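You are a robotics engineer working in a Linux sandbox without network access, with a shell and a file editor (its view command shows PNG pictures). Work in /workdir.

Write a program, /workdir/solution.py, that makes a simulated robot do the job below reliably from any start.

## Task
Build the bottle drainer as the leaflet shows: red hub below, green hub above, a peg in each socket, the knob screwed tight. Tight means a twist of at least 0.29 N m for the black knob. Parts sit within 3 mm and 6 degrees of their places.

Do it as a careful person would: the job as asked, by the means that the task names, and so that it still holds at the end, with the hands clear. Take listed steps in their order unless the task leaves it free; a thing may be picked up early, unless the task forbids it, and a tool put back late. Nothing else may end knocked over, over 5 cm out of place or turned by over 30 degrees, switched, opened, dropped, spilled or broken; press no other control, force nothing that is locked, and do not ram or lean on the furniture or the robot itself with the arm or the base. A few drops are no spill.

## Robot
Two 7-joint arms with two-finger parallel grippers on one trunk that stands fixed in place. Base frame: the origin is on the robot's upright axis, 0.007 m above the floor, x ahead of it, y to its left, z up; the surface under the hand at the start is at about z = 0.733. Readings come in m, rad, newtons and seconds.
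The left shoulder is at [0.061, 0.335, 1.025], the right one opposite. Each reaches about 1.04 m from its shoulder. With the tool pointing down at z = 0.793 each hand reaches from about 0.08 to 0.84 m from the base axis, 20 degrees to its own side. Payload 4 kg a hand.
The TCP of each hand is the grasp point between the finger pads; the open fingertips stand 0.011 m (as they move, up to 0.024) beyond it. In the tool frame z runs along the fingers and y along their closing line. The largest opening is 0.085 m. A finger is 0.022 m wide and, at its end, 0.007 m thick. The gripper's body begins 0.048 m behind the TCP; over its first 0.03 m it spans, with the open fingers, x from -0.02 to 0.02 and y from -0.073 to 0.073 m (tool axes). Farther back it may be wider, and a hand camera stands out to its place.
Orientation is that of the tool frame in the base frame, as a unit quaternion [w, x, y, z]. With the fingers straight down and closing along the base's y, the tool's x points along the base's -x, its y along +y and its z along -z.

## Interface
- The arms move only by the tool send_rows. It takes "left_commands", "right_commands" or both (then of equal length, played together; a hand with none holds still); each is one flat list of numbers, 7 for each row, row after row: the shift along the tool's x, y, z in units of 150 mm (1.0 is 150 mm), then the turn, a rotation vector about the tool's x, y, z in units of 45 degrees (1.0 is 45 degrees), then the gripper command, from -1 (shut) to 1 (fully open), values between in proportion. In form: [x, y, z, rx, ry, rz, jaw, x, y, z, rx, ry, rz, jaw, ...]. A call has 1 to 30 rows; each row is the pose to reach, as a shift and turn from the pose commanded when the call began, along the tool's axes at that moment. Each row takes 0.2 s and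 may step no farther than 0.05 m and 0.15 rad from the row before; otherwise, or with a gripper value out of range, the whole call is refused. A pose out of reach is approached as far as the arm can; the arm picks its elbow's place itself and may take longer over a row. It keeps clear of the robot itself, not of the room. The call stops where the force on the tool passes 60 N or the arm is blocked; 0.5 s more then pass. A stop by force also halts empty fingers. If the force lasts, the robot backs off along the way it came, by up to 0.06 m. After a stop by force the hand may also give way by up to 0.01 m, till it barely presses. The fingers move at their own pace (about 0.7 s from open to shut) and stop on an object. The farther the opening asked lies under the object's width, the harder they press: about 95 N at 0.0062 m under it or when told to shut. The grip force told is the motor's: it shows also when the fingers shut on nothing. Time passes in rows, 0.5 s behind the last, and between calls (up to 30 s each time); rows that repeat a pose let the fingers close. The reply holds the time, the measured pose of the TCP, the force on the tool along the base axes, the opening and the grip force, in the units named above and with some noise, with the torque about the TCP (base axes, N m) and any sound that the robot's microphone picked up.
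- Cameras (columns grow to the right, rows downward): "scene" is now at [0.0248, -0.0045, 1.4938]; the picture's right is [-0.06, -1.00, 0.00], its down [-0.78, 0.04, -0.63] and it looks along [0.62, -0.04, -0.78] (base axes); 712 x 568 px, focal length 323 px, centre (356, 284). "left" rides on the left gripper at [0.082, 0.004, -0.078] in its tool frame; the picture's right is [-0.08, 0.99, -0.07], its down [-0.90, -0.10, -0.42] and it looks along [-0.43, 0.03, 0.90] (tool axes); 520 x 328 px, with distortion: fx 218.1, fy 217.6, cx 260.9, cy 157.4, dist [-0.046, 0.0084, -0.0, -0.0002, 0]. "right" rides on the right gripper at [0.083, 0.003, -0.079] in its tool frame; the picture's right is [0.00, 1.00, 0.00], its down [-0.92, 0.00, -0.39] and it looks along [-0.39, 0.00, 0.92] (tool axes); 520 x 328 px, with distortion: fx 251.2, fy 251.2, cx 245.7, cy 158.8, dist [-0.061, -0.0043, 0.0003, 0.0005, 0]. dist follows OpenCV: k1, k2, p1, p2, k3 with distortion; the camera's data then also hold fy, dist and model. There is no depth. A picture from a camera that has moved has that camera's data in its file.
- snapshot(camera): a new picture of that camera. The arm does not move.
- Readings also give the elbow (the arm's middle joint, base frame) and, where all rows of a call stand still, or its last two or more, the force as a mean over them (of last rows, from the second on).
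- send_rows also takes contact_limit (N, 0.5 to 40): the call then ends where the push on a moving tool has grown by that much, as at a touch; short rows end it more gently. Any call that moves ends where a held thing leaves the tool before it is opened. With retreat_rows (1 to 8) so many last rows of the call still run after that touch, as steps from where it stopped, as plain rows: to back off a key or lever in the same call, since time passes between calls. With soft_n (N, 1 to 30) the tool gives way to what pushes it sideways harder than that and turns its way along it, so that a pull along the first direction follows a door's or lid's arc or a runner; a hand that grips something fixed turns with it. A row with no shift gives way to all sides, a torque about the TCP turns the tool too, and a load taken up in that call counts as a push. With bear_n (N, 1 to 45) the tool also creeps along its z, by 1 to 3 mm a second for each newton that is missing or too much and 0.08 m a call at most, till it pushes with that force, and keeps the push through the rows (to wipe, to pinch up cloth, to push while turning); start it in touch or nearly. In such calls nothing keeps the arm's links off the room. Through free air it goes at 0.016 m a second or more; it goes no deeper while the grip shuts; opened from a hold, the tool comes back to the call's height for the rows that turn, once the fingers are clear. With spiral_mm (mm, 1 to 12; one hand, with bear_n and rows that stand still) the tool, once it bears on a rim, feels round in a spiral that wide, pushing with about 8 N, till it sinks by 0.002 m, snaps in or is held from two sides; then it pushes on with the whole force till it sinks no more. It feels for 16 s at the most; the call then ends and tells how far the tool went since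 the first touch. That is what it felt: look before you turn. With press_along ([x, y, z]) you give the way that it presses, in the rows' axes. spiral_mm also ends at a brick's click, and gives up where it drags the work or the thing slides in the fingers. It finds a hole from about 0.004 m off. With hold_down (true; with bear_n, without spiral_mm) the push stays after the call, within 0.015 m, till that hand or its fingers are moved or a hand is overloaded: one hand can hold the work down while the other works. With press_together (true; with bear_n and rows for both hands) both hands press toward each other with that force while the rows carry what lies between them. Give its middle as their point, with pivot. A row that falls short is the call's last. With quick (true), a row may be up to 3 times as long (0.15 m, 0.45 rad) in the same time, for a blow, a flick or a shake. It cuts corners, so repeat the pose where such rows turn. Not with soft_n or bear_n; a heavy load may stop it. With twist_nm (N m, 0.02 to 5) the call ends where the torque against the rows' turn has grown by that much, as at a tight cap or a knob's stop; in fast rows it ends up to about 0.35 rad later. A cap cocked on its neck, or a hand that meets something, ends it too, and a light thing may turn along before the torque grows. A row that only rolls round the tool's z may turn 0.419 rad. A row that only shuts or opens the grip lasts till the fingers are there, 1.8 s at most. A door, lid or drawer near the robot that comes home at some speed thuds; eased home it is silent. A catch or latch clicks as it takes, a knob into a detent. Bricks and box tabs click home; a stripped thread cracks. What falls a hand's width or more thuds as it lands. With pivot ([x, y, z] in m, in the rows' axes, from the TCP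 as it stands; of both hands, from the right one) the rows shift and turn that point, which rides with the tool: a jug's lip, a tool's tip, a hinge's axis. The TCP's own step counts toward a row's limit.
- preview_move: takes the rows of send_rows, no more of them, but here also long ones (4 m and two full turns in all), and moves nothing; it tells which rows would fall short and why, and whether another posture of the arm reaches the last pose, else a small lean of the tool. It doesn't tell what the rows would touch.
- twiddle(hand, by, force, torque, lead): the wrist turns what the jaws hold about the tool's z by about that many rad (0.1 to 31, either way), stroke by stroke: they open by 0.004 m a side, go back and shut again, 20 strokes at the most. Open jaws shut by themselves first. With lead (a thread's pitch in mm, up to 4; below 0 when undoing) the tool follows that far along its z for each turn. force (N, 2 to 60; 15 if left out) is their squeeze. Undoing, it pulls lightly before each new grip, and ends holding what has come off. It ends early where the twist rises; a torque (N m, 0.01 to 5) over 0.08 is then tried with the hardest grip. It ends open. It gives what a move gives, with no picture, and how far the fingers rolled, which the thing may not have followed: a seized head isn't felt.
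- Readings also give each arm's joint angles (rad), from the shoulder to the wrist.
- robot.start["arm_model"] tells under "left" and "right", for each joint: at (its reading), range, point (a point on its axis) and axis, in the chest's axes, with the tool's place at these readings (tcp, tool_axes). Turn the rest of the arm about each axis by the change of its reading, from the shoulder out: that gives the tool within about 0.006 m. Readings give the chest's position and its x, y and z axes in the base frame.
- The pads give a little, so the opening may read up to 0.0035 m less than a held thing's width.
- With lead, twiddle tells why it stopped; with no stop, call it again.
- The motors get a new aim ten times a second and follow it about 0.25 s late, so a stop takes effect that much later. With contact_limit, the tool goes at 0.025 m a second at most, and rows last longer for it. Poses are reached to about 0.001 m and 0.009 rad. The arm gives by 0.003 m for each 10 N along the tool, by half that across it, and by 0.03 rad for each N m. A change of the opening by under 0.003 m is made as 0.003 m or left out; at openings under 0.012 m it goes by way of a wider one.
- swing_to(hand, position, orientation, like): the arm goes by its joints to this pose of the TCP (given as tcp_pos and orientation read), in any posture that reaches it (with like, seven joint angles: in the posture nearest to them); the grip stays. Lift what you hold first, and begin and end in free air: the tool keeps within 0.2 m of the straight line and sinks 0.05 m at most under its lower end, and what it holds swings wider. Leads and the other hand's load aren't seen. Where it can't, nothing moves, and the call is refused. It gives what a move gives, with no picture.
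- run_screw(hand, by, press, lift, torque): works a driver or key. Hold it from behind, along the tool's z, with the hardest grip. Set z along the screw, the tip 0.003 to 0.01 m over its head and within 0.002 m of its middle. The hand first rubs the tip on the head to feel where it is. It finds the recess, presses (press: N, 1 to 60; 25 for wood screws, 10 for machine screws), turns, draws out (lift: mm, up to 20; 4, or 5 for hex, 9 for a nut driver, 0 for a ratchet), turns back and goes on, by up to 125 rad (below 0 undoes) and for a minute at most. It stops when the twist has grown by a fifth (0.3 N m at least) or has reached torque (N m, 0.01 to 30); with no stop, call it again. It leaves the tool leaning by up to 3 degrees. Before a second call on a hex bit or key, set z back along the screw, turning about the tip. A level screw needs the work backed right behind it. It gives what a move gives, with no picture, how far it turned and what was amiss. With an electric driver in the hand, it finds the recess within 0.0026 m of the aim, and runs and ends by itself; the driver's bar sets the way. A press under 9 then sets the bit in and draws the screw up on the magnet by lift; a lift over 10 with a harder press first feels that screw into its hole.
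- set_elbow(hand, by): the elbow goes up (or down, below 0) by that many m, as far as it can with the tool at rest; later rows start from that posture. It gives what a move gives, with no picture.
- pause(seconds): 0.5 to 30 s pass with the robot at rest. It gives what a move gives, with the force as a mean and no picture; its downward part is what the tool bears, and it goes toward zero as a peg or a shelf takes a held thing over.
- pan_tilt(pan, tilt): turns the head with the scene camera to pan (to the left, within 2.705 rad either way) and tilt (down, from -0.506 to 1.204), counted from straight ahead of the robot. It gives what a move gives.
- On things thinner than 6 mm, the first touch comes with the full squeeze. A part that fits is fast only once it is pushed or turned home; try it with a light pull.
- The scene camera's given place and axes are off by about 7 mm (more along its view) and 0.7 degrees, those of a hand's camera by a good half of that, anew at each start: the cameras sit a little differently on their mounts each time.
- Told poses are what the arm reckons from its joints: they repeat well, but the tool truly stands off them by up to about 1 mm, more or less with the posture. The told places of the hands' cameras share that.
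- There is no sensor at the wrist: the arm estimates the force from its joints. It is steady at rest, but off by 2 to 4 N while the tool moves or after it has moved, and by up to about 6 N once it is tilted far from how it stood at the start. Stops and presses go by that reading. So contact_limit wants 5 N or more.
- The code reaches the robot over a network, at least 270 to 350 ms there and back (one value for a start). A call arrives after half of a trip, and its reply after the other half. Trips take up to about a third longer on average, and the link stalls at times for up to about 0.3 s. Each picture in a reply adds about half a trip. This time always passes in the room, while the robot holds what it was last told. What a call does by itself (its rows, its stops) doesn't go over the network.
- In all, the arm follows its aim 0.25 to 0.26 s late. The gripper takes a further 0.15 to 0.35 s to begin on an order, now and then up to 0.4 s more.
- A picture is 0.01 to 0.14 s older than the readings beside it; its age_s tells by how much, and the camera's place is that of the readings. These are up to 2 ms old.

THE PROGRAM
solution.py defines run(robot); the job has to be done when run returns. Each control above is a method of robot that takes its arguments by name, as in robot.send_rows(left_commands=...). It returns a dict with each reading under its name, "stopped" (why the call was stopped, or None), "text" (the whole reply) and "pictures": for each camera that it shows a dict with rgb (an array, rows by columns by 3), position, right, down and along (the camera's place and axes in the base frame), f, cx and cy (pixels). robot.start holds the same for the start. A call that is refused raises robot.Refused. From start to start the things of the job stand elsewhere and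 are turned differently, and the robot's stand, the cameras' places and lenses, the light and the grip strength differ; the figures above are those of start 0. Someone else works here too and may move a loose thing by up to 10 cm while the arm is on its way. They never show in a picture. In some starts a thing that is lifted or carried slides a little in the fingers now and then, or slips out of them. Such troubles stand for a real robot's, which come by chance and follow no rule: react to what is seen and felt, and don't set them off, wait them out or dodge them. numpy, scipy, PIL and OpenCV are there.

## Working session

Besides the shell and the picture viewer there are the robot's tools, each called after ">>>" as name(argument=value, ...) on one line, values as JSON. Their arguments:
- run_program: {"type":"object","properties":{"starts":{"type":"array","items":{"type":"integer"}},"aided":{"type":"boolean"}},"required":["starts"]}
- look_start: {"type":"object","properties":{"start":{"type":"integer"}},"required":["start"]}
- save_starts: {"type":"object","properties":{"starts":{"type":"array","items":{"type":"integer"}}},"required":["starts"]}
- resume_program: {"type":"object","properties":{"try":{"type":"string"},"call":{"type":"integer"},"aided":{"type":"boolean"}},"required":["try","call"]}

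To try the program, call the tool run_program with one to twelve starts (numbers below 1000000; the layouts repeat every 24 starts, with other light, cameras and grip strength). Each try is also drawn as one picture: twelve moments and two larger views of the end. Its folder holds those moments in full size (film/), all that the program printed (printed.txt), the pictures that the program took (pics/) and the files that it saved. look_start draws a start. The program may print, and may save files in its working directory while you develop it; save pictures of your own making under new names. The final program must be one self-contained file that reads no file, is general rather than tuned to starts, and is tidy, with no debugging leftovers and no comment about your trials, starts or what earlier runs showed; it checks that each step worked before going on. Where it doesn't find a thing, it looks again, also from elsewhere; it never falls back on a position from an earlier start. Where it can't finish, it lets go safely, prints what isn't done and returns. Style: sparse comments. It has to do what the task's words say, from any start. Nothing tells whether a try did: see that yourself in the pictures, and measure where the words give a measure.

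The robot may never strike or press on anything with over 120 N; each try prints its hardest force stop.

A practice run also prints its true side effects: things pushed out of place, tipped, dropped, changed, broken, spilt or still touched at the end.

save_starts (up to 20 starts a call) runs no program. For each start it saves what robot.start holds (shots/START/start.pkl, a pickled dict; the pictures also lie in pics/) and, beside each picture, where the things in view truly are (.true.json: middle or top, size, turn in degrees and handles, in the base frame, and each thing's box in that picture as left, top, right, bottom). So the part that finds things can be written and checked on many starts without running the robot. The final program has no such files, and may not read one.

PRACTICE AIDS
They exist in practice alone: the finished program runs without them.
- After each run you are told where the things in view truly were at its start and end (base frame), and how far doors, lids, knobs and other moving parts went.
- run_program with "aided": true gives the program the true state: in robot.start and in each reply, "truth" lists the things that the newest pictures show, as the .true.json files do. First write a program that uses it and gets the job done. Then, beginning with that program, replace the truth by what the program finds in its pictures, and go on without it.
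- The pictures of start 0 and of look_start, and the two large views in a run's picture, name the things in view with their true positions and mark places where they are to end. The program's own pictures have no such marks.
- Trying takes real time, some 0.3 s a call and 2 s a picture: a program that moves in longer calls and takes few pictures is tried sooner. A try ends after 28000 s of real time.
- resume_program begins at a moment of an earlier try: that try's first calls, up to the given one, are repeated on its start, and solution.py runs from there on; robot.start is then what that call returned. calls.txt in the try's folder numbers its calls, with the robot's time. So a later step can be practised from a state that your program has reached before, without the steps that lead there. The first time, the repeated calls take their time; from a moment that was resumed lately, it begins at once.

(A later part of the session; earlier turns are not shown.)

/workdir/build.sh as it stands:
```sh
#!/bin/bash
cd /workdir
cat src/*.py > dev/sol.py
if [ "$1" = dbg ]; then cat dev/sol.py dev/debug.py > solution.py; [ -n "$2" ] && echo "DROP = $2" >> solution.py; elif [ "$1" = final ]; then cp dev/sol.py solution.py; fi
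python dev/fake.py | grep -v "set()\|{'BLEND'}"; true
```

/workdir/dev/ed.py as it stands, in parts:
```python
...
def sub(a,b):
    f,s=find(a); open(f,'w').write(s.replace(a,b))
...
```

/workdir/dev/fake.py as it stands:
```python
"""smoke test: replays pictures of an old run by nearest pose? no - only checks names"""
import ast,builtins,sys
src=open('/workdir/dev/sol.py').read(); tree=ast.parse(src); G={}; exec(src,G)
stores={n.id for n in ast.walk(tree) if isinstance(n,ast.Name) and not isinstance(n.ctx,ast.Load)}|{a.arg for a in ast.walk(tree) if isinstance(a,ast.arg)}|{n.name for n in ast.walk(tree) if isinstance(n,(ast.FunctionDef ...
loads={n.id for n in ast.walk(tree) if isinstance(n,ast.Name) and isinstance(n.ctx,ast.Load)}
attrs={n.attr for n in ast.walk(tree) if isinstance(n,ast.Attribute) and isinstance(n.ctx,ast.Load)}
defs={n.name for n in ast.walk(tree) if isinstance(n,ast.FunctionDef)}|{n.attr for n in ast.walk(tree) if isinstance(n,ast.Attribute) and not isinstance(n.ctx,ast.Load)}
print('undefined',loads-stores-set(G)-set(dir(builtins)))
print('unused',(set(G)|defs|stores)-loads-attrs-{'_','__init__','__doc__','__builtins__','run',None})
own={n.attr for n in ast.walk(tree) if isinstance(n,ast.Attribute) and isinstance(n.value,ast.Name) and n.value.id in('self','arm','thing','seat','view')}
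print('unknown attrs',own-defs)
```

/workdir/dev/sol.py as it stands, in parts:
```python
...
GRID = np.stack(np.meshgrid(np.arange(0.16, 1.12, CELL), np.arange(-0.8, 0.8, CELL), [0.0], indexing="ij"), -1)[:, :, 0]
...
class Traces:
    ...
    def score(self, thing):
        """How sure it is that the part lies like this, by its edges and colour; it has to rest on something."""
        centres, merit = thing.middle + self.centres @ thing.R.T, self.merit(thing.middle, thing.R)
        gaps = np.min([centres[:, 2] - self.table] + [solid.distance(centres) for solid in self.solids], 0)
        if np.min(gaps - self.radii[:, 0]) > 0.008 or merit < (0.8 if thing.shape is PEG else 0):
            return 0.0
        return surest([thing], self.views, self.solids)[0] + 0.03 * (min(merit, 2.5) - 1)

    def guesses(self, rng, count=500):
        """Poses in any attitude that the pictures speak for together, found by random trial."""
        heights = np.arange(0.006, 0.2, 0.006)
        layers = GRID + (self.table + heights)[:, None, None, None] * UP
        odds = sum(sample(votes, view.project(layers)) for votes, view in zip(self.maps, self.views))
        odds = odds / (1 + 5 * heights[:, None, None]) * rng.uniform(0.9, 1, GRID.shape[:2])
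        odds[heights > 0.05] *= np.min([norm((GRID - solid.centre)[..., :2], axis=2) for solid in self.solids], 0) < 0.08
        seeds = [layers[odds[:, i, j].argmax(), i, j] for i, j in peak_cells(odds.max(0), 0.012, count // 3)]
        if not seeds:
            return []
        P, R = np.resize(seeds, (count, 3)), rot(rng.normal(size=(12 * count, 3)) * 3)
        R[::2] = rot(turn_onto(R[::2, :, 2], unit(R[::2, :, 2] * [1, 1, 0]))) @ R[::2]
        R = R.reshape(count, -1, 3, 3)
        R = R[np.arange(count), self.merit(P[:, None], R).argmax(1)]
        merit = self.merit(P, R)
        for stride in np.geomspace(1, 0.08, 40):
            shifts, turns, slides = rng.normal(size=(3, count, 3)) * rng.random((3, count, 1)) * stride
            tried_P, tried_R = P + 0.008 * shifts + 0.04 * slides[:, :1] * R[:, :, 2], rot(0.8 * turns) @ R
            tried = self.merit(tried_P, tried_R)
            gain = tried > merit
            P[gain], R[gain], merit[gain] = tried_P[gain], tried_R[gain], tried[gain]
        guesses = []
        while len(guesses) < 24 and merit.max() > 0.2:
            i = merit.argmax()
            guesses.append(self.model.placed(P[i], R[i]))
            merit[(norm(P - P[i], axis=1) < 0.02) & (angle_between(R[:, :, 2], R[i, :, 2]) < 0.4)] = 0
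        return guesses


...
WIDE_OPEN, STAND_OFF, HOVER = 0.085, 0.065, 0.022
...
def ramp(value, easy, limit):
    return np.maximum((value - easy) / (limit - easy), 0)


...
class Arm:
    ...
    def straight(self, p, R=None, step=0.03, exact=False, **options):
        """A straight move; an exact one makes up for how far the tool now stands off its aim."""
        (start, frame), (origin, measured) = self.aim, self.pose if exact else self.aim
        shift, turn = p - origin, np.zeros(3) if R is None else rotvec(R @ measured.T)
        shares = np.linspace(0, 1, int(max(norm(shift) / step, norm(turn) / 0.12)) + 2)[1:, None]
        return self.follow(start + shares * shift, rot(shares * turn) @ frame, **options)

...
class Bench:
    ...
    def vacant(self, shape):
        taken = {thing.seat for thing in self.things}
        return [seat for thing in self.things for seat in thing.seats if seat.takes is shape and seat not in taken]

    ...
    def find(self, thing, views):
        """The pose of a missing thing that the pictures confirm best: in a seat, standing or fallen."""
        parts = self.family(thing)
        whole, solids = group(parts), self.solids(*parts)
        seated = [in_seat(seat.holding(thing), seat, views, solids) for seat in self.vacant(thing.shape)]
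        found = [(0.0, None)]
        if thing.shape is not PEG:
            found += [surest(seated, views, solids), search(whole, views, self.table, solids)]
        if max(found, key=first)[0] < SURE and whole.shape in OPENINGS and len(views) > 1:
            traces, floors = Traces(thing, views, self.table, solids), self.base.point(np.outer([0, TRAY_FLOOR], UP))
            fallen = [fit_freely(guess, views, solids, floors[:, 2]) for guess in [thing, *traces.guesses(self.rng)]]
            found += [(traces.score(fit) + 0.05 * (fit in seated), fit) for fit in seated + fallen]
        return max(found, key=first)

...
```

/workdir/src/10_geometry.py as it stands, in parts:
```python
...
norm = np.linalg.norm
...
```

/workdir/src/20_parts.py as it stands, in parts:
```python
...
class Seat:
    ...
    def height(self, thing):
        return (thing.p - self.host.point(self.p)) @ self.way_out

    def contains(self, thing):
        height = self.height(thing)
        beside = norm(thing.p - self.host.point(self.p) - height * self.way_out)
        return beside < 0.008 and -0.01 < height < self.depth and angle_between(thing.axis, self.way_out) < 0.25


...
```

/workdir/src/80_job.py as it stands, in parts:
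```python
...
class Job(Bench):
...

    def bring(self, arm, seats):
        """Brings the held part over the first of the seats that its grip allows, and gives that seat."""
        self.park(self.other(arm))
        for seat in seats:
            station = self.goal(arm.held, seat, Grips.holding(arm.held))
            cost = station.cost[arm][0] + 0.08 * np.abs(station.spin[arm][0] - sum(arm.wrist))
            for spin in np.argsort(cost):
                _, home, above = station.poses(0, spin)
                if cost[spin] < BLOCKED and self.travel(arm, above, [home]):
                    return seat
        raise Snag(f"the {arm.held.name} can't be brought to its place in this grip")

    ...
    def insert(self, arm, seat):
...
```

```bash
cd /workdir && cat src/50_planning.py; cat dev/debug.py; cat ev.sh dbg.sh
```

```text
# ---------------------------------------------------------------- reach and clearance

UPPER_ARM, FOREARM, HAND_LENGTH, ELBOW_OUT = 0.4207, 0.3143, 0.3095, rad(20)
JOINT_SIGNS = {"left": np.array([-1, 1, 1, 1, 1, 1, 1]), "right": np.array([1, 1, -1, 1, -1, 1, -1])}
WIDE_OPEN, STAND_OFF, HOVER = 0.085, 0.065, 0.022
OPENINGS = {PEG: 0.03, KNOB: 0.065, RED_HUB: 0.072, GREEN_HUB: 0.072}
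BLOCKED = 100.0


def attitude(lean, roll):
    """The tool rolled about the vertical and then leant by a level rotation vector."""
    return rot(lean) @ about(UP, roll) @ DOWN


def to_node(p, R):
    """A pose as place, lean and roll, in which routes run straight."""
    lean = turn_onto(-UP, R[:, 2])
    level = rot(-lean) @ R
    return np.array([*p, *lean[:2], np.arctan2(-level[1, 0], -level[0, 0])])


def from_nodes(nodes):
    return nodes[:, :3], attitude(nodes[:, 3:6] * [1, 1, 0], nodes[:, 5])


def ramp(value, easy, limit):
    return np.maximum((value - easy) / (limit - easy), 0)


def penalty(share):
    """Cost of using up that share of a margin."""
    return share ** 2 + BLOCKED * share * (share > 1)


class Posture:
    """The arm's likely posture for an array of tool poses, with the elbow up and a little outward."""

    def __init__(self, shoulder, P, R):
        self.shoulder, self.wrist = shoulder, P - HAND_LENGTH * R[..., 2]
        self.span, forward = norm(self.wrist - shoulder, axis=-1), unit(self.wrist - shoulder)
        left = unit(np.cross(UP, forward))
        out = np.cos(ELBOW_OUT) * np.cross(forward, left) + np.sin(ELBOW_OUT) * np.sign(shoulder[1]) * left
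        along = ((self.span ** 2 + UPPER_ARM ** 2 - FOREARM ** 2) / (2 * self.span))[..., None]
        self.upper = along * forward + np.sqrt(np.maximum(UPPER_ARM ** 2 - along ** 2, 0)) * out
        self.fore, self.hinge = unit(self.wrist - shoulder - self.upper), np.cross(out, forward)
        W = np.stack([np.cross(self.hinge, self.fore), self.hinge, self.fore], -2) @ R * [-1, -1, 1]
        self.bend = np.arccos(np.clip(W[..., 2, 2], -1, 1))
        self.swing = np.arctan2(W[..., 1, 2], W[..., 0, 2])
        self.spin = wrap(np.arctan2(W[..., 1, 0] - W[..., 0, 1], W[..., 0, 0] + W[..., 1, 1]) - self.swing)

    def unwind(self, swing, spin):
        """Makes the wrist joints continuous along the last axis, beginning near the given ones."""
        roll, own = np.unwrap(self.swing + self.spin), np.unwrap(self.swing, period=np.pi)
        roll += 2 * np.pi * np.round((swing + spin - roll[..., :1]) / (2 * np.pi))
        self.swing = own + np.pi * np.round((swing - own[..., :1]) / np.pi)
        self.spin = roll - self.swing

    def strain(self):
        """How much of the margin to each of the arm's limits is used up."""
        from_trunk = np.minimum(*(norm((self.wrist - point)[..., :2], axis=-1) for point in (0, self.shoulder)))
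        return np.array([ramp(self.span, 0.66, 0.725), ramp(self.span, 0.34, 0.26), ramp(from_trunk, 0.28, 0.17),
                         ramp(self.bend, 1.7, 1.99), ramp(self.bend, 0.5, -0.1),
                         ramp(np.abs(self.swing), 1.0, 2.9), ramp(np.abs(self.spin), 2.2, 2.95)])

    def joints(self, hand):
        turn, tip = np.arctan2(self.upper[1], self.upper[0]), angle_between(UP, unit(self.upper))
        x, y, _ = self.hinge @ about(UP, turn) @ about(Y, tip)
        elbow = angle_between(unit(self.upper), self.fore)
        return JOINT_SIGNS[hand] * [turn, tip, np.arctan2(-x, y), elbow, self.swing, self.bend, self.spin]


def hand_spheres(width):
    """The gripper, its camera and the wrist as rows of x, y, z and radius in the tool frame."""
    tip, y = fingertip(width), width / 2
    side = [(x, y + 0.0035, tip - back, 0.004) for x in (-0.007, 0.007) for back in (0.004, 0.014, 0.024, 0.034)]
    side += [(0, y + 0.0035, tip - 0.004, 0.004), (0, y + 0.009, tip - 0.018, 0.008), (0, y + 0.012, tip - 0.032, 0.01),
             (0, y + 0.016, tip - 0.048, 0.015), (0, y + 0.025, tip - 0.06, 0.016), (0, 0.043 + 0.3 * y, -0.064, 0.02),
             (0.013, 0.018, -0.055, 0.008), (-0.013, 0.018, -0.055, 0.008), (0.056, 0.03, -0.16, 0.024)]
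    middle = [(0.013, 0, -0.055, 0.008), (-0.013, 0, -0.055, 0.008), (0, 0, -0.1, 0.04), (0.082, 0, -0.08, 0.014),
              (0.09, 0, -0.1, 0.03), (0.05, 0, -0.125, 0.025)]
    middle += [(0, 0, z, 0.05) for z in np.linspace(-0.145, -HAND_LENGTH, 5)]
    return np.vstack([side, np.array(side) * [1, -1, 1, 1], middle])


def thing_spheres(thing):
    """A carried part as spheres, with one more under its foot in case it slides."""
    rows = [(*thing.point(-0.008 * UP), PEG_RADIUS)]
    for rod in thing.bulk:
        inset = min(rod.radius / 2, rod.half) * rod.axis
        count = max(int(rod.half / rod.radius) + 1, 2)
        rows += [(*p, 1.1 * rod.radius) for p in np.linspace(rod.a + inset, rod.b - inset, count)]
    return np.array(rows)


class Room:
    """What stands in the way: the table top, groups of known solids and clutter of uncertain size."""

    def __init__(self, table, groups, clutter):
        self.table, self.groups = table, groups + [[solid] for solid in clutter]
        self.caps = np.array([np.inf] * (1 + len(groups)) + [1.0] * len(clutter))[:, None]

    def gaps(self, P, R, spheres, far=0.06):
        """The least gap from the spheres to the table and to each group, at each pose."""
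        centres = (P[..., None, :] + spheres[:, :3] @ np.swapaxes(R, -1, -2)).reshape(-1, 3)
        radii, squares = np.resize(spheres[:, 3], len(centres)), np.einsum("ij,ij->i", centres, centres)
        layers = [(centres[:, 2] - radii - self.table + GRAZE).reshape(-1, len(spheres)).min(1)]
        for solids in self.groups:
            middle = np.mean([s.centre for s in solids], 0)
            bound = max(norm(s.centre - middle) + s.bound for s in solids) + far
            near = np.flatnonzero(squares - centres @ (2 * middle) + middle @ middle < (radii + bound) ** 2)
            layer = np.full(len(layers[0]), far)
            if len(near):
                points = centres[near]
                distances = np.min([solid.distance(points) for solid in solids], 0)
                np.minimum.at(layer, near // len(spheres), distances - radii[near])
            layers.append(layer)
        return np.reshape(layers, (-1,) + P.shape[:-1])

    def crowding(self, P, R, spheres, wanted=0.02, least=0.003):
        """Cost of the tightest place along the first axis of P."""
        return np.minimum(penalty(ramp(self.gaps(P, R, spheres).min(1), wanted, least)), self.caps).sum(0)


class Route:
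    """A clear way between two poses over two via points, improved by random trial."""

    KNOTS = np.concatenate([np.arange(12) / 12, 1 + np.arange(24) / 24, 2 + np.arange(13) / 12])
    BLEND = np.array([np.maximum(1 - np.abs(k - np.arange(4)), 0) for k in KNOTS])

    def __init__(self, room, spheres, shoulder, wrist, start, goal, rng):
        self.room, self.spheres, self.shoulder, self.wrist = room, spheres, shoulder, wrist
        a, b = to_node(*start), to_node(*goal)
        b[5] = a[5] + wrap(b[5] - a[5])
        ends = [b + [0, 0, 0, 0, 0, 2 * np.pi * k] for k in (0, 1, -1)]
        rises = np.outer([0, 0.04, 0.08, 0.14, 0.2], [0, 0, 1, 0, 0, 0])
        tries = np.array([[a, (a + t * (end - a) + rise) * lean, (end - t * (end - a) + rise) * lean, end]
                          for end in ends for rise in rises for t in (0.05, 0.3)
                          for lean in (1, [1, 1, 1, 0.3, 0.3, 1])])
        for rounds in range(14):
            costs = self.rate(tries)
            order = np.argsort(costs)
            self.cost, self.nodes = costs[order[0]], self.BLEND @ tries[order[0]]
            if self.clear and (rounds >= 3 or self.cost < 1):
                break
            tries = np.tile(tries[order[:6]], (8, 1, 1))
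            size = rng.choice([0.15, 0.4, 1.0], (42, 1, 1)) * [0.08, 0.08, 0.08, 0.3, 0.3, 0.6]
            tries[6:, 1:3] += rng.normal(size=(42, 2, 6)) * size

    @property
    def clear(self):
        return self.cost < BLOCKED

    def rate(self, tries):
        nodes = self.BLEND @ tries
        P, R = from_nodes(nodes.reshape(-1, 6))
        P, R = P.reshape(len(tries), -1, 3), R.reshape(len(tries), -1, 3, 3)
        gone = np.cumsum(norm(np.diff(nodes, axis=1, prepend=nodes[:, :1]) * [1, 1, 1, 0.2, 0.2, 0.08], axis=2), 1)
        posture = Posture(self.shoulder, P, R)
        posture.unwind(*self.wrist)
        strain = posture.strain()
        strain /= np.maximum(strain[..., :1] + 0.03, 1)
        gaps = self.room.gaps(P, R, self.spheres)
        least = np.minimum(gaps[..., :1] + 0.1 * gone, gaps[..., -1:] + 0.1 * (gone[:, -1:] - gone)) - 0.002
        least = np.minimum(least, 0.015)
        shares = np.vstack([strain, ramp(gaps, least + 0.025, least)])
        worst = shares.max(2)
        return gone[:, -1] + 2 * (shares ** 2).mean(2).sum(0) + BLOCKED * (worst * (worst > 1)).sum(0)

    def poses(self, step, turn):
        """The route cut into rows no longer than that."""
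        P, R = from_nodes(self.nodes)
        turns = norm(rotvec(R[1:] @ R[:-1].transpose(0, 2, 1)), axis=1)
        time = np.cumsum([0, *np.maximum(norm(np.diff(P, axis=0), axis=1) / step, turns / turn) + 1e-9])
        ticks = np.linspace(0, time[-1], int(time[-1]) + 2)[1:]
        return from_nodes(np.column_stack([np.interp(ticks, time, column) for column in self.nodes.T]))


class Grips:
    """Tool poses in a thing's own frame, each with a cost, and how wide the jaws stand on the way there."""

    def __init__(self, p, R, cost, opening):
        self.p, self.R, self.cost, self.opening = np.array(p), np.array(R), np.array(cost, float), opening

    @classmethod
    def on_axis(cls, rows, opening):
        """Rows of height, distance short of the axis, tilt and turn (degrees) and cost."""
        height, short, tilt, turn, cost = np.array(rows, float).T
        R = about(UP, rad(turn)) @ about(Y, -rad(tilt)) @ DOWN
        return cls(np.outer(height, UP) - short[:, None] * R[:, :, 2], R, cost, opening)

    @classmethod
    def holding(cls, held):
        return cls([-held.p @ held.R], [held.R.T], [0], OPENINGS[held.shape])

    @classmethod
    def on_lying_peg(cls, peg, depth, opening):
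        """From the side, with the pads' lowest corner that far past the peg's axis."""
        rows = []
        for tilt, inset, less in product([*range(20, 91, 10), -50, -70], (0.012, 0.025, 0.05), (0, 0.0015)):
            sin, cos = abs(np.sin(rad(tilt))), np.cos(rad(tilt))
            height = PEG_LENGTH * peg.scale - inset + ((depth - less) * cos - PAD_HALF[0]) / sin
            short = fingertip(2 * PEG_RADIUS) - (depth - less - PAD_HALF[0] * cos) / sin
            cost = ((abs(tilt) - 45) / 25) ** 2 + (tilt < 0) + 20 * abs(inset - 0.025) + 3 * (less > 0)
            rows.append((height, short, tilt, 0, cost))
        return cls.on_axis(rows, opening)


def grips_for(thing):
    """The grips that suit a part; one that has fallen over may also be taken from the side."""
    top = thing.shape.height * thing.scale
    if thing.shape is PEG and thing.fallen:
        return Grips.on_lying_peg(thing, 0.75 * PEG_RADIUS, 0.02)
    if thing.shape is PEG:
        rows = [(top - 0.02, 0, tilt, 0, ((tilt - 12) / 50) ** 2 + (not -35 < tilt < 55))
                for tilt in range(-70, 71, 10)]
    elif thing.shape is KNOB:
        rows = [(top - 0.008, 0.011, tilt, 22.5, (tilt / 25) ** 2) for tilt in range(-50, 51, 10)]
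        rows += [(top - 0.013, 0.019, tilt, 22.5, 1 + abs(tilt) / 60) for tilt in range(-180, 180, 15)
                 if thing.fallen and abs(tilt) > 40]
    else:
        tilts = [-55, -48, -20, 0, 15, 30, 42, 48, 55] + [-85, -70, 65, 75, 85, 95] * thing.fallen
        flat = np.degrees(BORES[thing.shape])
        rows = [(top - 0.018 - min(abs(tilt), 110 - abs(tilt)) / 25000, 0.006, tilt, flat + turn,
                 ((tilt - 20) / 70) ** 2 + 0.5 * (tilt < 0) + 0.6 * (turn > 0))
                for tilt in tilts for turn in (0, 15, 30, 45)]
    return Grips.on_axis(rows, OPENINGS[thing.shape])


class Station:
    """All ways to grip a part where it is, or is to be, in the seat given or loose, and to take it clear."""

    def __init__(self, thing, seat, grips, room, shoulders, period, travel=None):
        self.thing, self.seat, self.opening = thing, seat, grips.opening
        spins = thing.R @ about(UP, np.arange(0, 6.28, period or rad(15)))
        P, self.R = thing.p + np.einsum("kij,gj->gki", spins, grips.p), spins @ grips.R[:, None]
        back = -STAND_OFF * self.R[..., 2]
        if travel is None:
            travel = (HOVER + seat.depth) * seat.way_out if seat else 0.014 * UP + 0.4 * back
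        self.stops = np.array([P + d for d in (back, 0, travel, back / 2, back / 4, travel / 3, 2 * travel / 3)])
        to_screw = thing.shape is KNOB and seat is not None and seat.host is not TABLE
        awkward = to_screw & (angle_between(self.R[..., 2], -UP) > rad(33))
        self.cost, self.spin = {}, {}
        for arm, shoulder in shoulders.items():
            posture = Posture(shoulder, self.stops[:3], self.R)
            torn = (np.ptp(posture.spin, axis=0) > 2) | (np.ptp(posture.swing, axis=0) > 2)
            self.cost[arm] = penalty(posture.strain().max(1)).sum(0) + BLOCKED * (torn | awkward)
            self.spin[arm] = posture.spin[1] + posture.swing[1]
        useful = np.min(list(self.cost.values()), 0) < BLOCKED
        if useful.any():
            crowding = 2 * room.crowding(self.stops[:, useful], self.R[useful], hand_spheres(self.opening))
            for cost in self.cost.values():
                cost[useful] += crowding

    def poses(self, grip, spin):
        """Tool poses: stood off, gripping, and with the thing taken clear."""
        return [(p, self.R[grip, spin]) for p in self.stops[:3, grip, spin]]


def viewpoints(arm, room, solids, point, distance, along, unlike):
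    """Tool poses from which the hand's camera sees the point roughly along a direction, but unlike the given views."""
    leans, rolls = disc(rad(45), rad(15)) + turn_onto(-UP, along), rad(np.arange(0, 360, 20))
    R = attitude(np.repeat(leans, len(rolls), 0), np.tile(rolls, len(leans)))
    sight = R @ arm.camera.axes @ unit([0, -0.15, 1])
    P = point - distance * sight - R @ arm.camera.eye
    posture = Posture(arm.shoulder, P, R)
    cost = 2 * penalty(posture.strain()).sum(0) + penalty(ramp(room.gaps(P, R, arm.spheres), 0.06, 0.035)).sum(0)
    cost += 0.3 * norm(P - arm.aim[0], axis=1) + 0.05 * np.abs(posture.swing + posture.spin - sum(arm.wrist))
    cost += ramp(angle_between(sight, along), rad(40), rad(65)) ** 2
    cost += 3 * hidden(point - distance * sight, point, solids)
    for view in unlike:
        cost += np.exp(-(angle_between(sight, unit(point - view.eye)) / 0.6) ** 2)
        cost += np.exp(-angle_between(R[:, :, 1], view.R[:, 0]) ** 2)
    return [(cost[i], arm, (P[i], R[i])) for i in np.argsort(cost)[:40:5] if cost[i] < BLOCKED]


def transfers(sources, goals, grips):
    """Cost, arm, grip, source, its spin, goal and its spin for all workable pairs, the cheapest first."""
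    found = []
    for source, goal, arm in [(source, goal, arm) for source in sources for goal in goals for arm in source.cost]:
        fetch = source.cost[arm] + 0.05 * np.abs(source.spin[arm] - sum(arm.wrist)) + grips.cost[:, None]
        turning = 0.08 * np.abs(source.spin[arm][:, :, None] - goal.spin[arm][:, None])
        for grip, cost in enumerate(fetch[:, :, None] + goal.cost[arm][:, None] + turning):
            taken, left = np.unravel_index(cost.argmin(), cost.shape)
            if cost.min() < BLOCKED:
                found.append((cost.min(), arm, grip, source, taken, goal, left))
    return sorted(found, key=first)




import pickle as _pickle, time as _time, traceback as _tb
np.set_printoptions(precision=4, suppress=True, linewidth=200)
_LOG = []
_OUT = []
def note(*a):
    _OUT.append(' '.join(str(x) for x in a))
class _Spy:
    def __init__(s, robot):
        s._r = robot; s.start = robot.start; s.Refused = robot.Refused; _LOG.append(('start', {}, robot.start)); s.truth = robot.start.get('truth'); s.seen = {x['name']: x for x in s.truth or []}
    def __getattr__(s, name):
        f = getattr(s._r, name)
        def call(**kw):
            opts = {k: (len(v) // 7 if k.endswith('commands') else (np.round(v, 2).tolist() if isinstance(v, (list, float)) else v)) for k, v in kw.items()}
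            try:
                r = f(**kw)
            except s.Refused as e:
                _LOG.append((name, kw, str(e))); note('  #%d' % (len(_LOG) - 1), name, opts, 'REFUSED', e); raise
            _LOG.append((name, kw, r))
            if name == 'snapshot':
                s.truth = r.get('truth')
                for x in s.truth or []:
                    if x['name'] not in ('white peg', 'peg block'):
                        o = s.seen.get(x['name'])
                        if o is not None and norm(np.subtract(o['centre'], x['centre'])) > 0.004 and abs(o['centre'][2] - x['centre'][2]) < 0.003: note('MOVED', x['name'], o['centre'], x['centre'], o['yaw'], x['yaw'])
                        s.seen[x['name']] = x
            h = kw.get('hand') or ('left' if 'left_commands' in kw else 'right')
            extra = [l[:330] for l in r['text'].split('\n') if not l.startswith(('time', 'left_', 'right_', 'chest', 'head pan')) and 'joints allow' not in l] if name != 'snapshot' else ''
            if h + '_tcp_pos' in r:
                note('  #%d' % (len(_LOG) - 1), name, opts, 't', r['time'], 'p', r[h + '_tcp_pos'], 'F', r[h + '_ft_force'], 'T', r[h + '_wrist_torque'], 'w', r[h + '_width'], r[h + '_grasp_force'], 'q', np.round(r[h + '_joint angles'], 1).tolist(), extra or '')
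            else:
                note('  #%d' % (len(_LOG) - 1), name, opts, extra)
            return r
        return call
_run = run
def run(robot):
    global _SPY
    t0 = _time.time(); c0 = _time.process_time(); _SPY = _Spy(robot)
    try:
        _run(_SPY)
    except Exception:
        note(' / '.join(_tb.format_exc().split('\n')[-8:])); print(_tb.format_exc().strip().split('\n')[-1])
    finally:
        if not globals().get('REPLAY'):
            _pickle.dump(_LOG, open('log.pkl', 'wb')); open('debug.txt', 'w').write('\n'.join(_OUT) + '\n')
        print(' | '.join(l[:60] for l in _OUT if l.startswith(('SNAG', 'BALKED', 'MEASURED', 'MOVED', 'LANDED', 'DRAGGED', 'MAKEWAY')) and 'slipped' not in l and "peg isn't where" not in l)[:900])
        print('calls', len(_LOG), 'real', round(_time.time() - t0), 'cpu', round(_time.process_time() - c0))

_NAMES = {'base': ('drainer base', 30), 'red hub': ('red hub', 0), 'green hub': ('green hub', 30), 'knob': ('black knob', 0), 'peg': ('white peg', 0)}
def _err(t):
    T = [x for x in (_SPY.truth or []) if x['name'] == _NAMES.get(t.name, [0])[0]]
    if not T: return '%s at %s tilt %.1f' % (t.name, np.round(t.middle, 4), np.degrees(angle_between(t.axis, UP)))
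    x = min(T, key=lambda x: norm(x['centre'] - t.middle)); s = '%s err %s tilt %.1f/%s' % (t.name, np.round(1e3 * (t.middle - x['centre']), 1), np.degrees(angle_between(t.axis, UP)), x['tilt'])
    if t.shape.period: s += ' dyaw %.1f' % np.degrees(wrap(np.arctan2(t.R[1, 0], t.R[0, 0]) - rad(x['yaw'] + _NAMES[t.name][1]), t.shape.period))
    return s
def _hook(cls, name, after, before=lambda *a, **k: None):
    if not hasattr(cls, name): return
    f = getattr(cls, name)
    def g(*a, **k):
        b = before(*a, **k); r = f(*a, **k); after(r, b, *a, **k); return r
    setattr(cls, name, g)
def _d(a, b): return 'd %s r %s' % (np.round(1e3 * (a.p - b.p), 1), np.round(np.degrees(rotvec(a.R @ b.R.T)), 1))
def _ag(t, v, s): return 'ag %.2f vis %.2f' % agreement(t, v, s)
_hook(Bench, 'track', lambda r, b, s, t, v, *a: note('TRACK', t.root.name, r, _ag(group(s.family(t.root)), v, s.solids(*s.family(t.root))), _d(t.root, b), '|', _err(t)), lambda s, t, v, *a: t.root.at(t.root.p))
_hook(Job, 'confirm', lambda r, b, s, t, v: note('CONFIRM', _ag(t, v, s.solids(t)), 'h %.1f' % (1e3 * t.seat.height(t)), '|', _err(t)))
_hook(Job, 'hold_in_doubt', lambda r, b, s, arm, v: note('HOLD', 'SLID' if r else '', 'phi %.0f' % np.degrees(np.arctan2(-arm.held.axis[0], -arm.held.axis[2])), _ag(arm.load, [v], s.solids(arm.held)), _d(arm.held, b), '|', _err(arm.load)), lambda s, arm, v: arm.held.at(arm.held.p))
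_hook(Job, 'settle_doubt', lambda r, b, s, arm, v: note('MEASURED', _d(arm.held, b), '|', _err(arm.load)), lambda s, arm, v: arm.held.at(arm.held.p))
_hook(Job, 'start_thread', lambda r, b, s, arm, v: note('STUD', _d(arm.held, b), 'h %.1f' % (1e3 * v.height(arm.load)), _err(s.base)), lambda s, arm, v: arm.held.at(arm.held.p))
_hook(Job, 'push_home', lambda r, b, s, arm, seat, aside='': note('INSERTED' if r else 'BALKED', arm.held.name, seat.host.name, aside, 'h %.1f' % (1e3 * seat.height(arm.load))))
_hook(Job, 'twist', lambda r, b, s, arm, *a: note('TURNED %.2f %s h %.1f' % (*r, 1e3 * s.base.seats[2].height(arm.load))))
_hook(Bench, 'find', lambda r, b, s, t, v: note('FIND', t.name, len(v), '%.2f' % r[0], r[1] and _err(r[1])))
_hook(Bench, 'locate', lambda r, b, s, t: note('LOCATED', t.seat and t.seat.host.name, t.fitted, _err(t)))
_hook(Job, 'grasp', lambda *a: None, lambda s, arm, t, *a: note('GRASP', t.name, arm.hand))
_hook(Bench, 'route', lambda r, *a: r.clear or note('ROUTE blocked', round(r.cost, 1)))
_hook(Bench, 'survey', lambda r, b, s: [note('SURVEY', _err(t)) for t in s.things if t.name in ('base', 'red hub', 'green hub', 'knob')] + [note('CLUTTER', [np.round(c.centre[:2], 2).tolist() for c in s.clutter])])
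_hook(Job, 'drag_clear', lambda r, *a: note('DRAGGED', r))
_search = search
def search(m, *a):
    r = _search(m, *a); note('SEARCH', m.name, '%.2f' % r[0], r[1] and _err(r[1])); return r
_hook(Snag, '__init__', lambda r, b, s, *a: note('SNAG', a[0]))

DROP = {}
_follow = Arm.follow
_st = {'armed': False, 'rng': None, 'n': {}}
def _arm_drop(s, arm, t, *a):
    _st['rng'] = _st['rng'] or np.random.default_rng(int(1e4 * abs(s.link.robot.start['left_tcp_pos'][1])) + DROP.get('seed', 0))
    p, most = DROP.get(t.name, (0, 0))
    _st['armed'] = not getattr(t, '_dropped', False) and _st['n'].get(t.name, 0) < most and _st['rng'].random() < p
_hook(Job, 'grasp', lambda *a: None, _arm_drop)
def _f(arm, P, R, **o):
    if _st['armed'] and arm.held and len(P) > 5 and not o:
        _st['armed'] = False; t = arm.held; t._dropped = True; _st['n'][t.name] = _st['n'].get(t.name, 0) + 1
        k = _st['rng'].integers(1, len(P) + 1); _follow(arm, P[:k], R[:k]); note('DROP', t.name, np.round(arm.load.p, 2))
        arm.set_jaws(float(arm.reading('width')) + 0.012); arm.set_jaws(0.0); P, R = P[k - 1:], R[k - 1:]
    return _follow(arm, P, R, **o)
Arm.follow = _f
#!/bin/bash
# ev.sh run [from] [to] : events with call numbers
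awk -v a=${2:-0} -v b=${3:-99999} '/^  #/{n=substr($1,2)+0; next} n>=a&&n<=b{print n, $0}' /workdir/runs/$1/debug.txt | grep -v "${V:-^$}" | grep "${G:-.}" | tr -s ' ' | cut -c1-${W:-170}
#!/bin/bash
# dbg.sh run [from] [to]
awk -v a=${2:-0} -v b=${3:-99999} '/^  #/{n=substr($1,2)+0} n>=a&&n<=b' /workdir/runs/$1/debug.txt | grep -v "snapshot\|every row is in" | sed -e "s/send_rows //; s/_commands//; s/'//g; s/ T \[[^]]*\]//; s/ t [0-9.]* / /; s/the force on the tool changed by as much as was asked.*/TOUCH/; s/, /,/g; s/ q \[[^]]*\]//" | cut -c1-${W:-230}
```

```bash
cd /workdir && cat dev/ed.py && python - <<'E'
import sys; sys.path.insert(0,'dev')
from ed import *
sub('src/80_job.py','''    def bring(self, arm, seats):
        """Brings the held part over the first of the seats that its grip allows, and gives that seat."""
''','''    def withdraw(self, arm):
        for seat in self.vacant(arm.held.shape):
            if seat.contains(arm.load):
                arm.straight(arm.aim[0] + (seat.depth + HOVER - seat.height(arm.load)) * seat.way_out, step=0.012)

    def bring(self, arm, seats):
        """Brings the held part over the first of the seats that its grip allows, and gives that seat."""
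        self.withdraw(arm)
''')
E
grep -n "def surest" -A8 src/30_vision.py; awk 'length>120{print FILENAME": "FNR}' src/*.py
```

```text
import glob
def find(a):
    fs=[f for f in glob.glob('/workdir/src/*.py')+['/workdir/dev/debug.py'] if a in open(f).read()]
    fs=[f for f in fs if 'src' in f] or fs
    assert len(fs)==1,(a,fs); s=open(fs[0]).read(); assert s.count(a)==1,(a,s.count(a)); return fs[0],s
def sub(a,b):
    f,s=find(a); open(f,'w').write(s.replace(a,b))
def between(a,b,new):
    f,s=find(a); i=s.index(a); j=s.index(b,i+1) if b else len(s); open(f,'w').write(s[:i]+new+s[j:])
199:def surest(guesses, views, solids):
200-    """The guess that the pictures confirm best, with its score; one that is mostly hidden counts less."""
201-    ratings = [agreement(guess, views, solids) for guess in guesses]
202-    scores = [score * min(seen / 0.6, 1) for score, seen in ratings]
203-    return max(zip(scores, guesses), key=first, default=(0.0, None))
204-
205-
206-def best_shift(guesses, views, solids, shifts, tolerance):
207-    """The best of all guesses, each tried at all the shifts, with its score."""
src/40_search.py: 172Traceback (most recent call last):
  File "<stdin>", line 3, in <module>
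TypeError: sub() takes 2 positional arguments but 3 were given
```

```bash
cd /workdir && python - <<'E'
import sys; sys.path.insert(0,'dev')
from ed import *
sub('''    def bring(self, arm, seats):
        """Brings the held part over the first of the seats that its grip allows, and gives that seat."""
''','''    def withdraw(self, arm):
        for seat in self.vacant(arm.held.shape):
            if seat.contains(arm.load):
                arm.straight(arm.aim[0] + (seat.depth + HOVER - seat.height(arm.load)) * seat.way_out, step=0.012)

    def bring(self, arm, seats):
        """Brings the held part over the first of the seats that its grip allows, and gives that seat."""
        self.withdraw(arm)
''')
sub('''        odds[heights > 0.05] *= np.min([norm((GRID - solid.centre)[..., :2], axis=2) for solid in self.solids], 0) < 0.08
''','''        from_support = np.min([norm((GRID - solid.centre)[..., :2], axis=2) for solid in self.solids], 0)
        odds[heights > 0.05] *= from_support < 0.08
''')
sub('''            found += [(traces.score(fit) + 0.05 * (fit in seated), fit) for fit in seated + fallen]
''','''            found += [(traces.score(fit) + 0.05, fit) for fit in seated]
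            found += [(traces.score(fit) - 0.1 * ramp(norm(fit.p - thing.p), 0.3, 0.8), fit) for fit in fallen]
''')
E
./build.sh dbg; cat src/10_geometry.py | head -40
```

```text
"""Builds the bottle drainer: red hub, six pegs, green hub, six pegs, knob."""
from contextlib import suppress
from functools import cached_property
from itertools import combinations_with_replacement, product
from operator import itemgetter

import cv2
import numpy as np
from scipy.spatial.transform import Rotation

HANDS = ("left", "right")
X, Y, UP = np.eye(3)
DOWN = np.diag([-1.0, 1.0, -1.0])
rad = np.radians
norm = np.linalg.norm
first = itemgetter(0)


# ---------------------------------------------------------------- geometry

def unit(v):
    v = np.asarray(v, float)
    return v / np.maximum(norm(v, axis=-1, keepdims=True), 1e-12)


def rot(vector):
    return Rotation.from_rotvec(vector).as_matrix()


def rotvec(matrix):
    return Rotation.from_matrix(matrix).as_rotvec()


def about(axis, angle):
    return rot(np.multiply.outer(angle, axis))


def heading(angle):
    return np.stack([np.cos(angle), np.sin(angle), np.zeros_like(angle)], -1)
```

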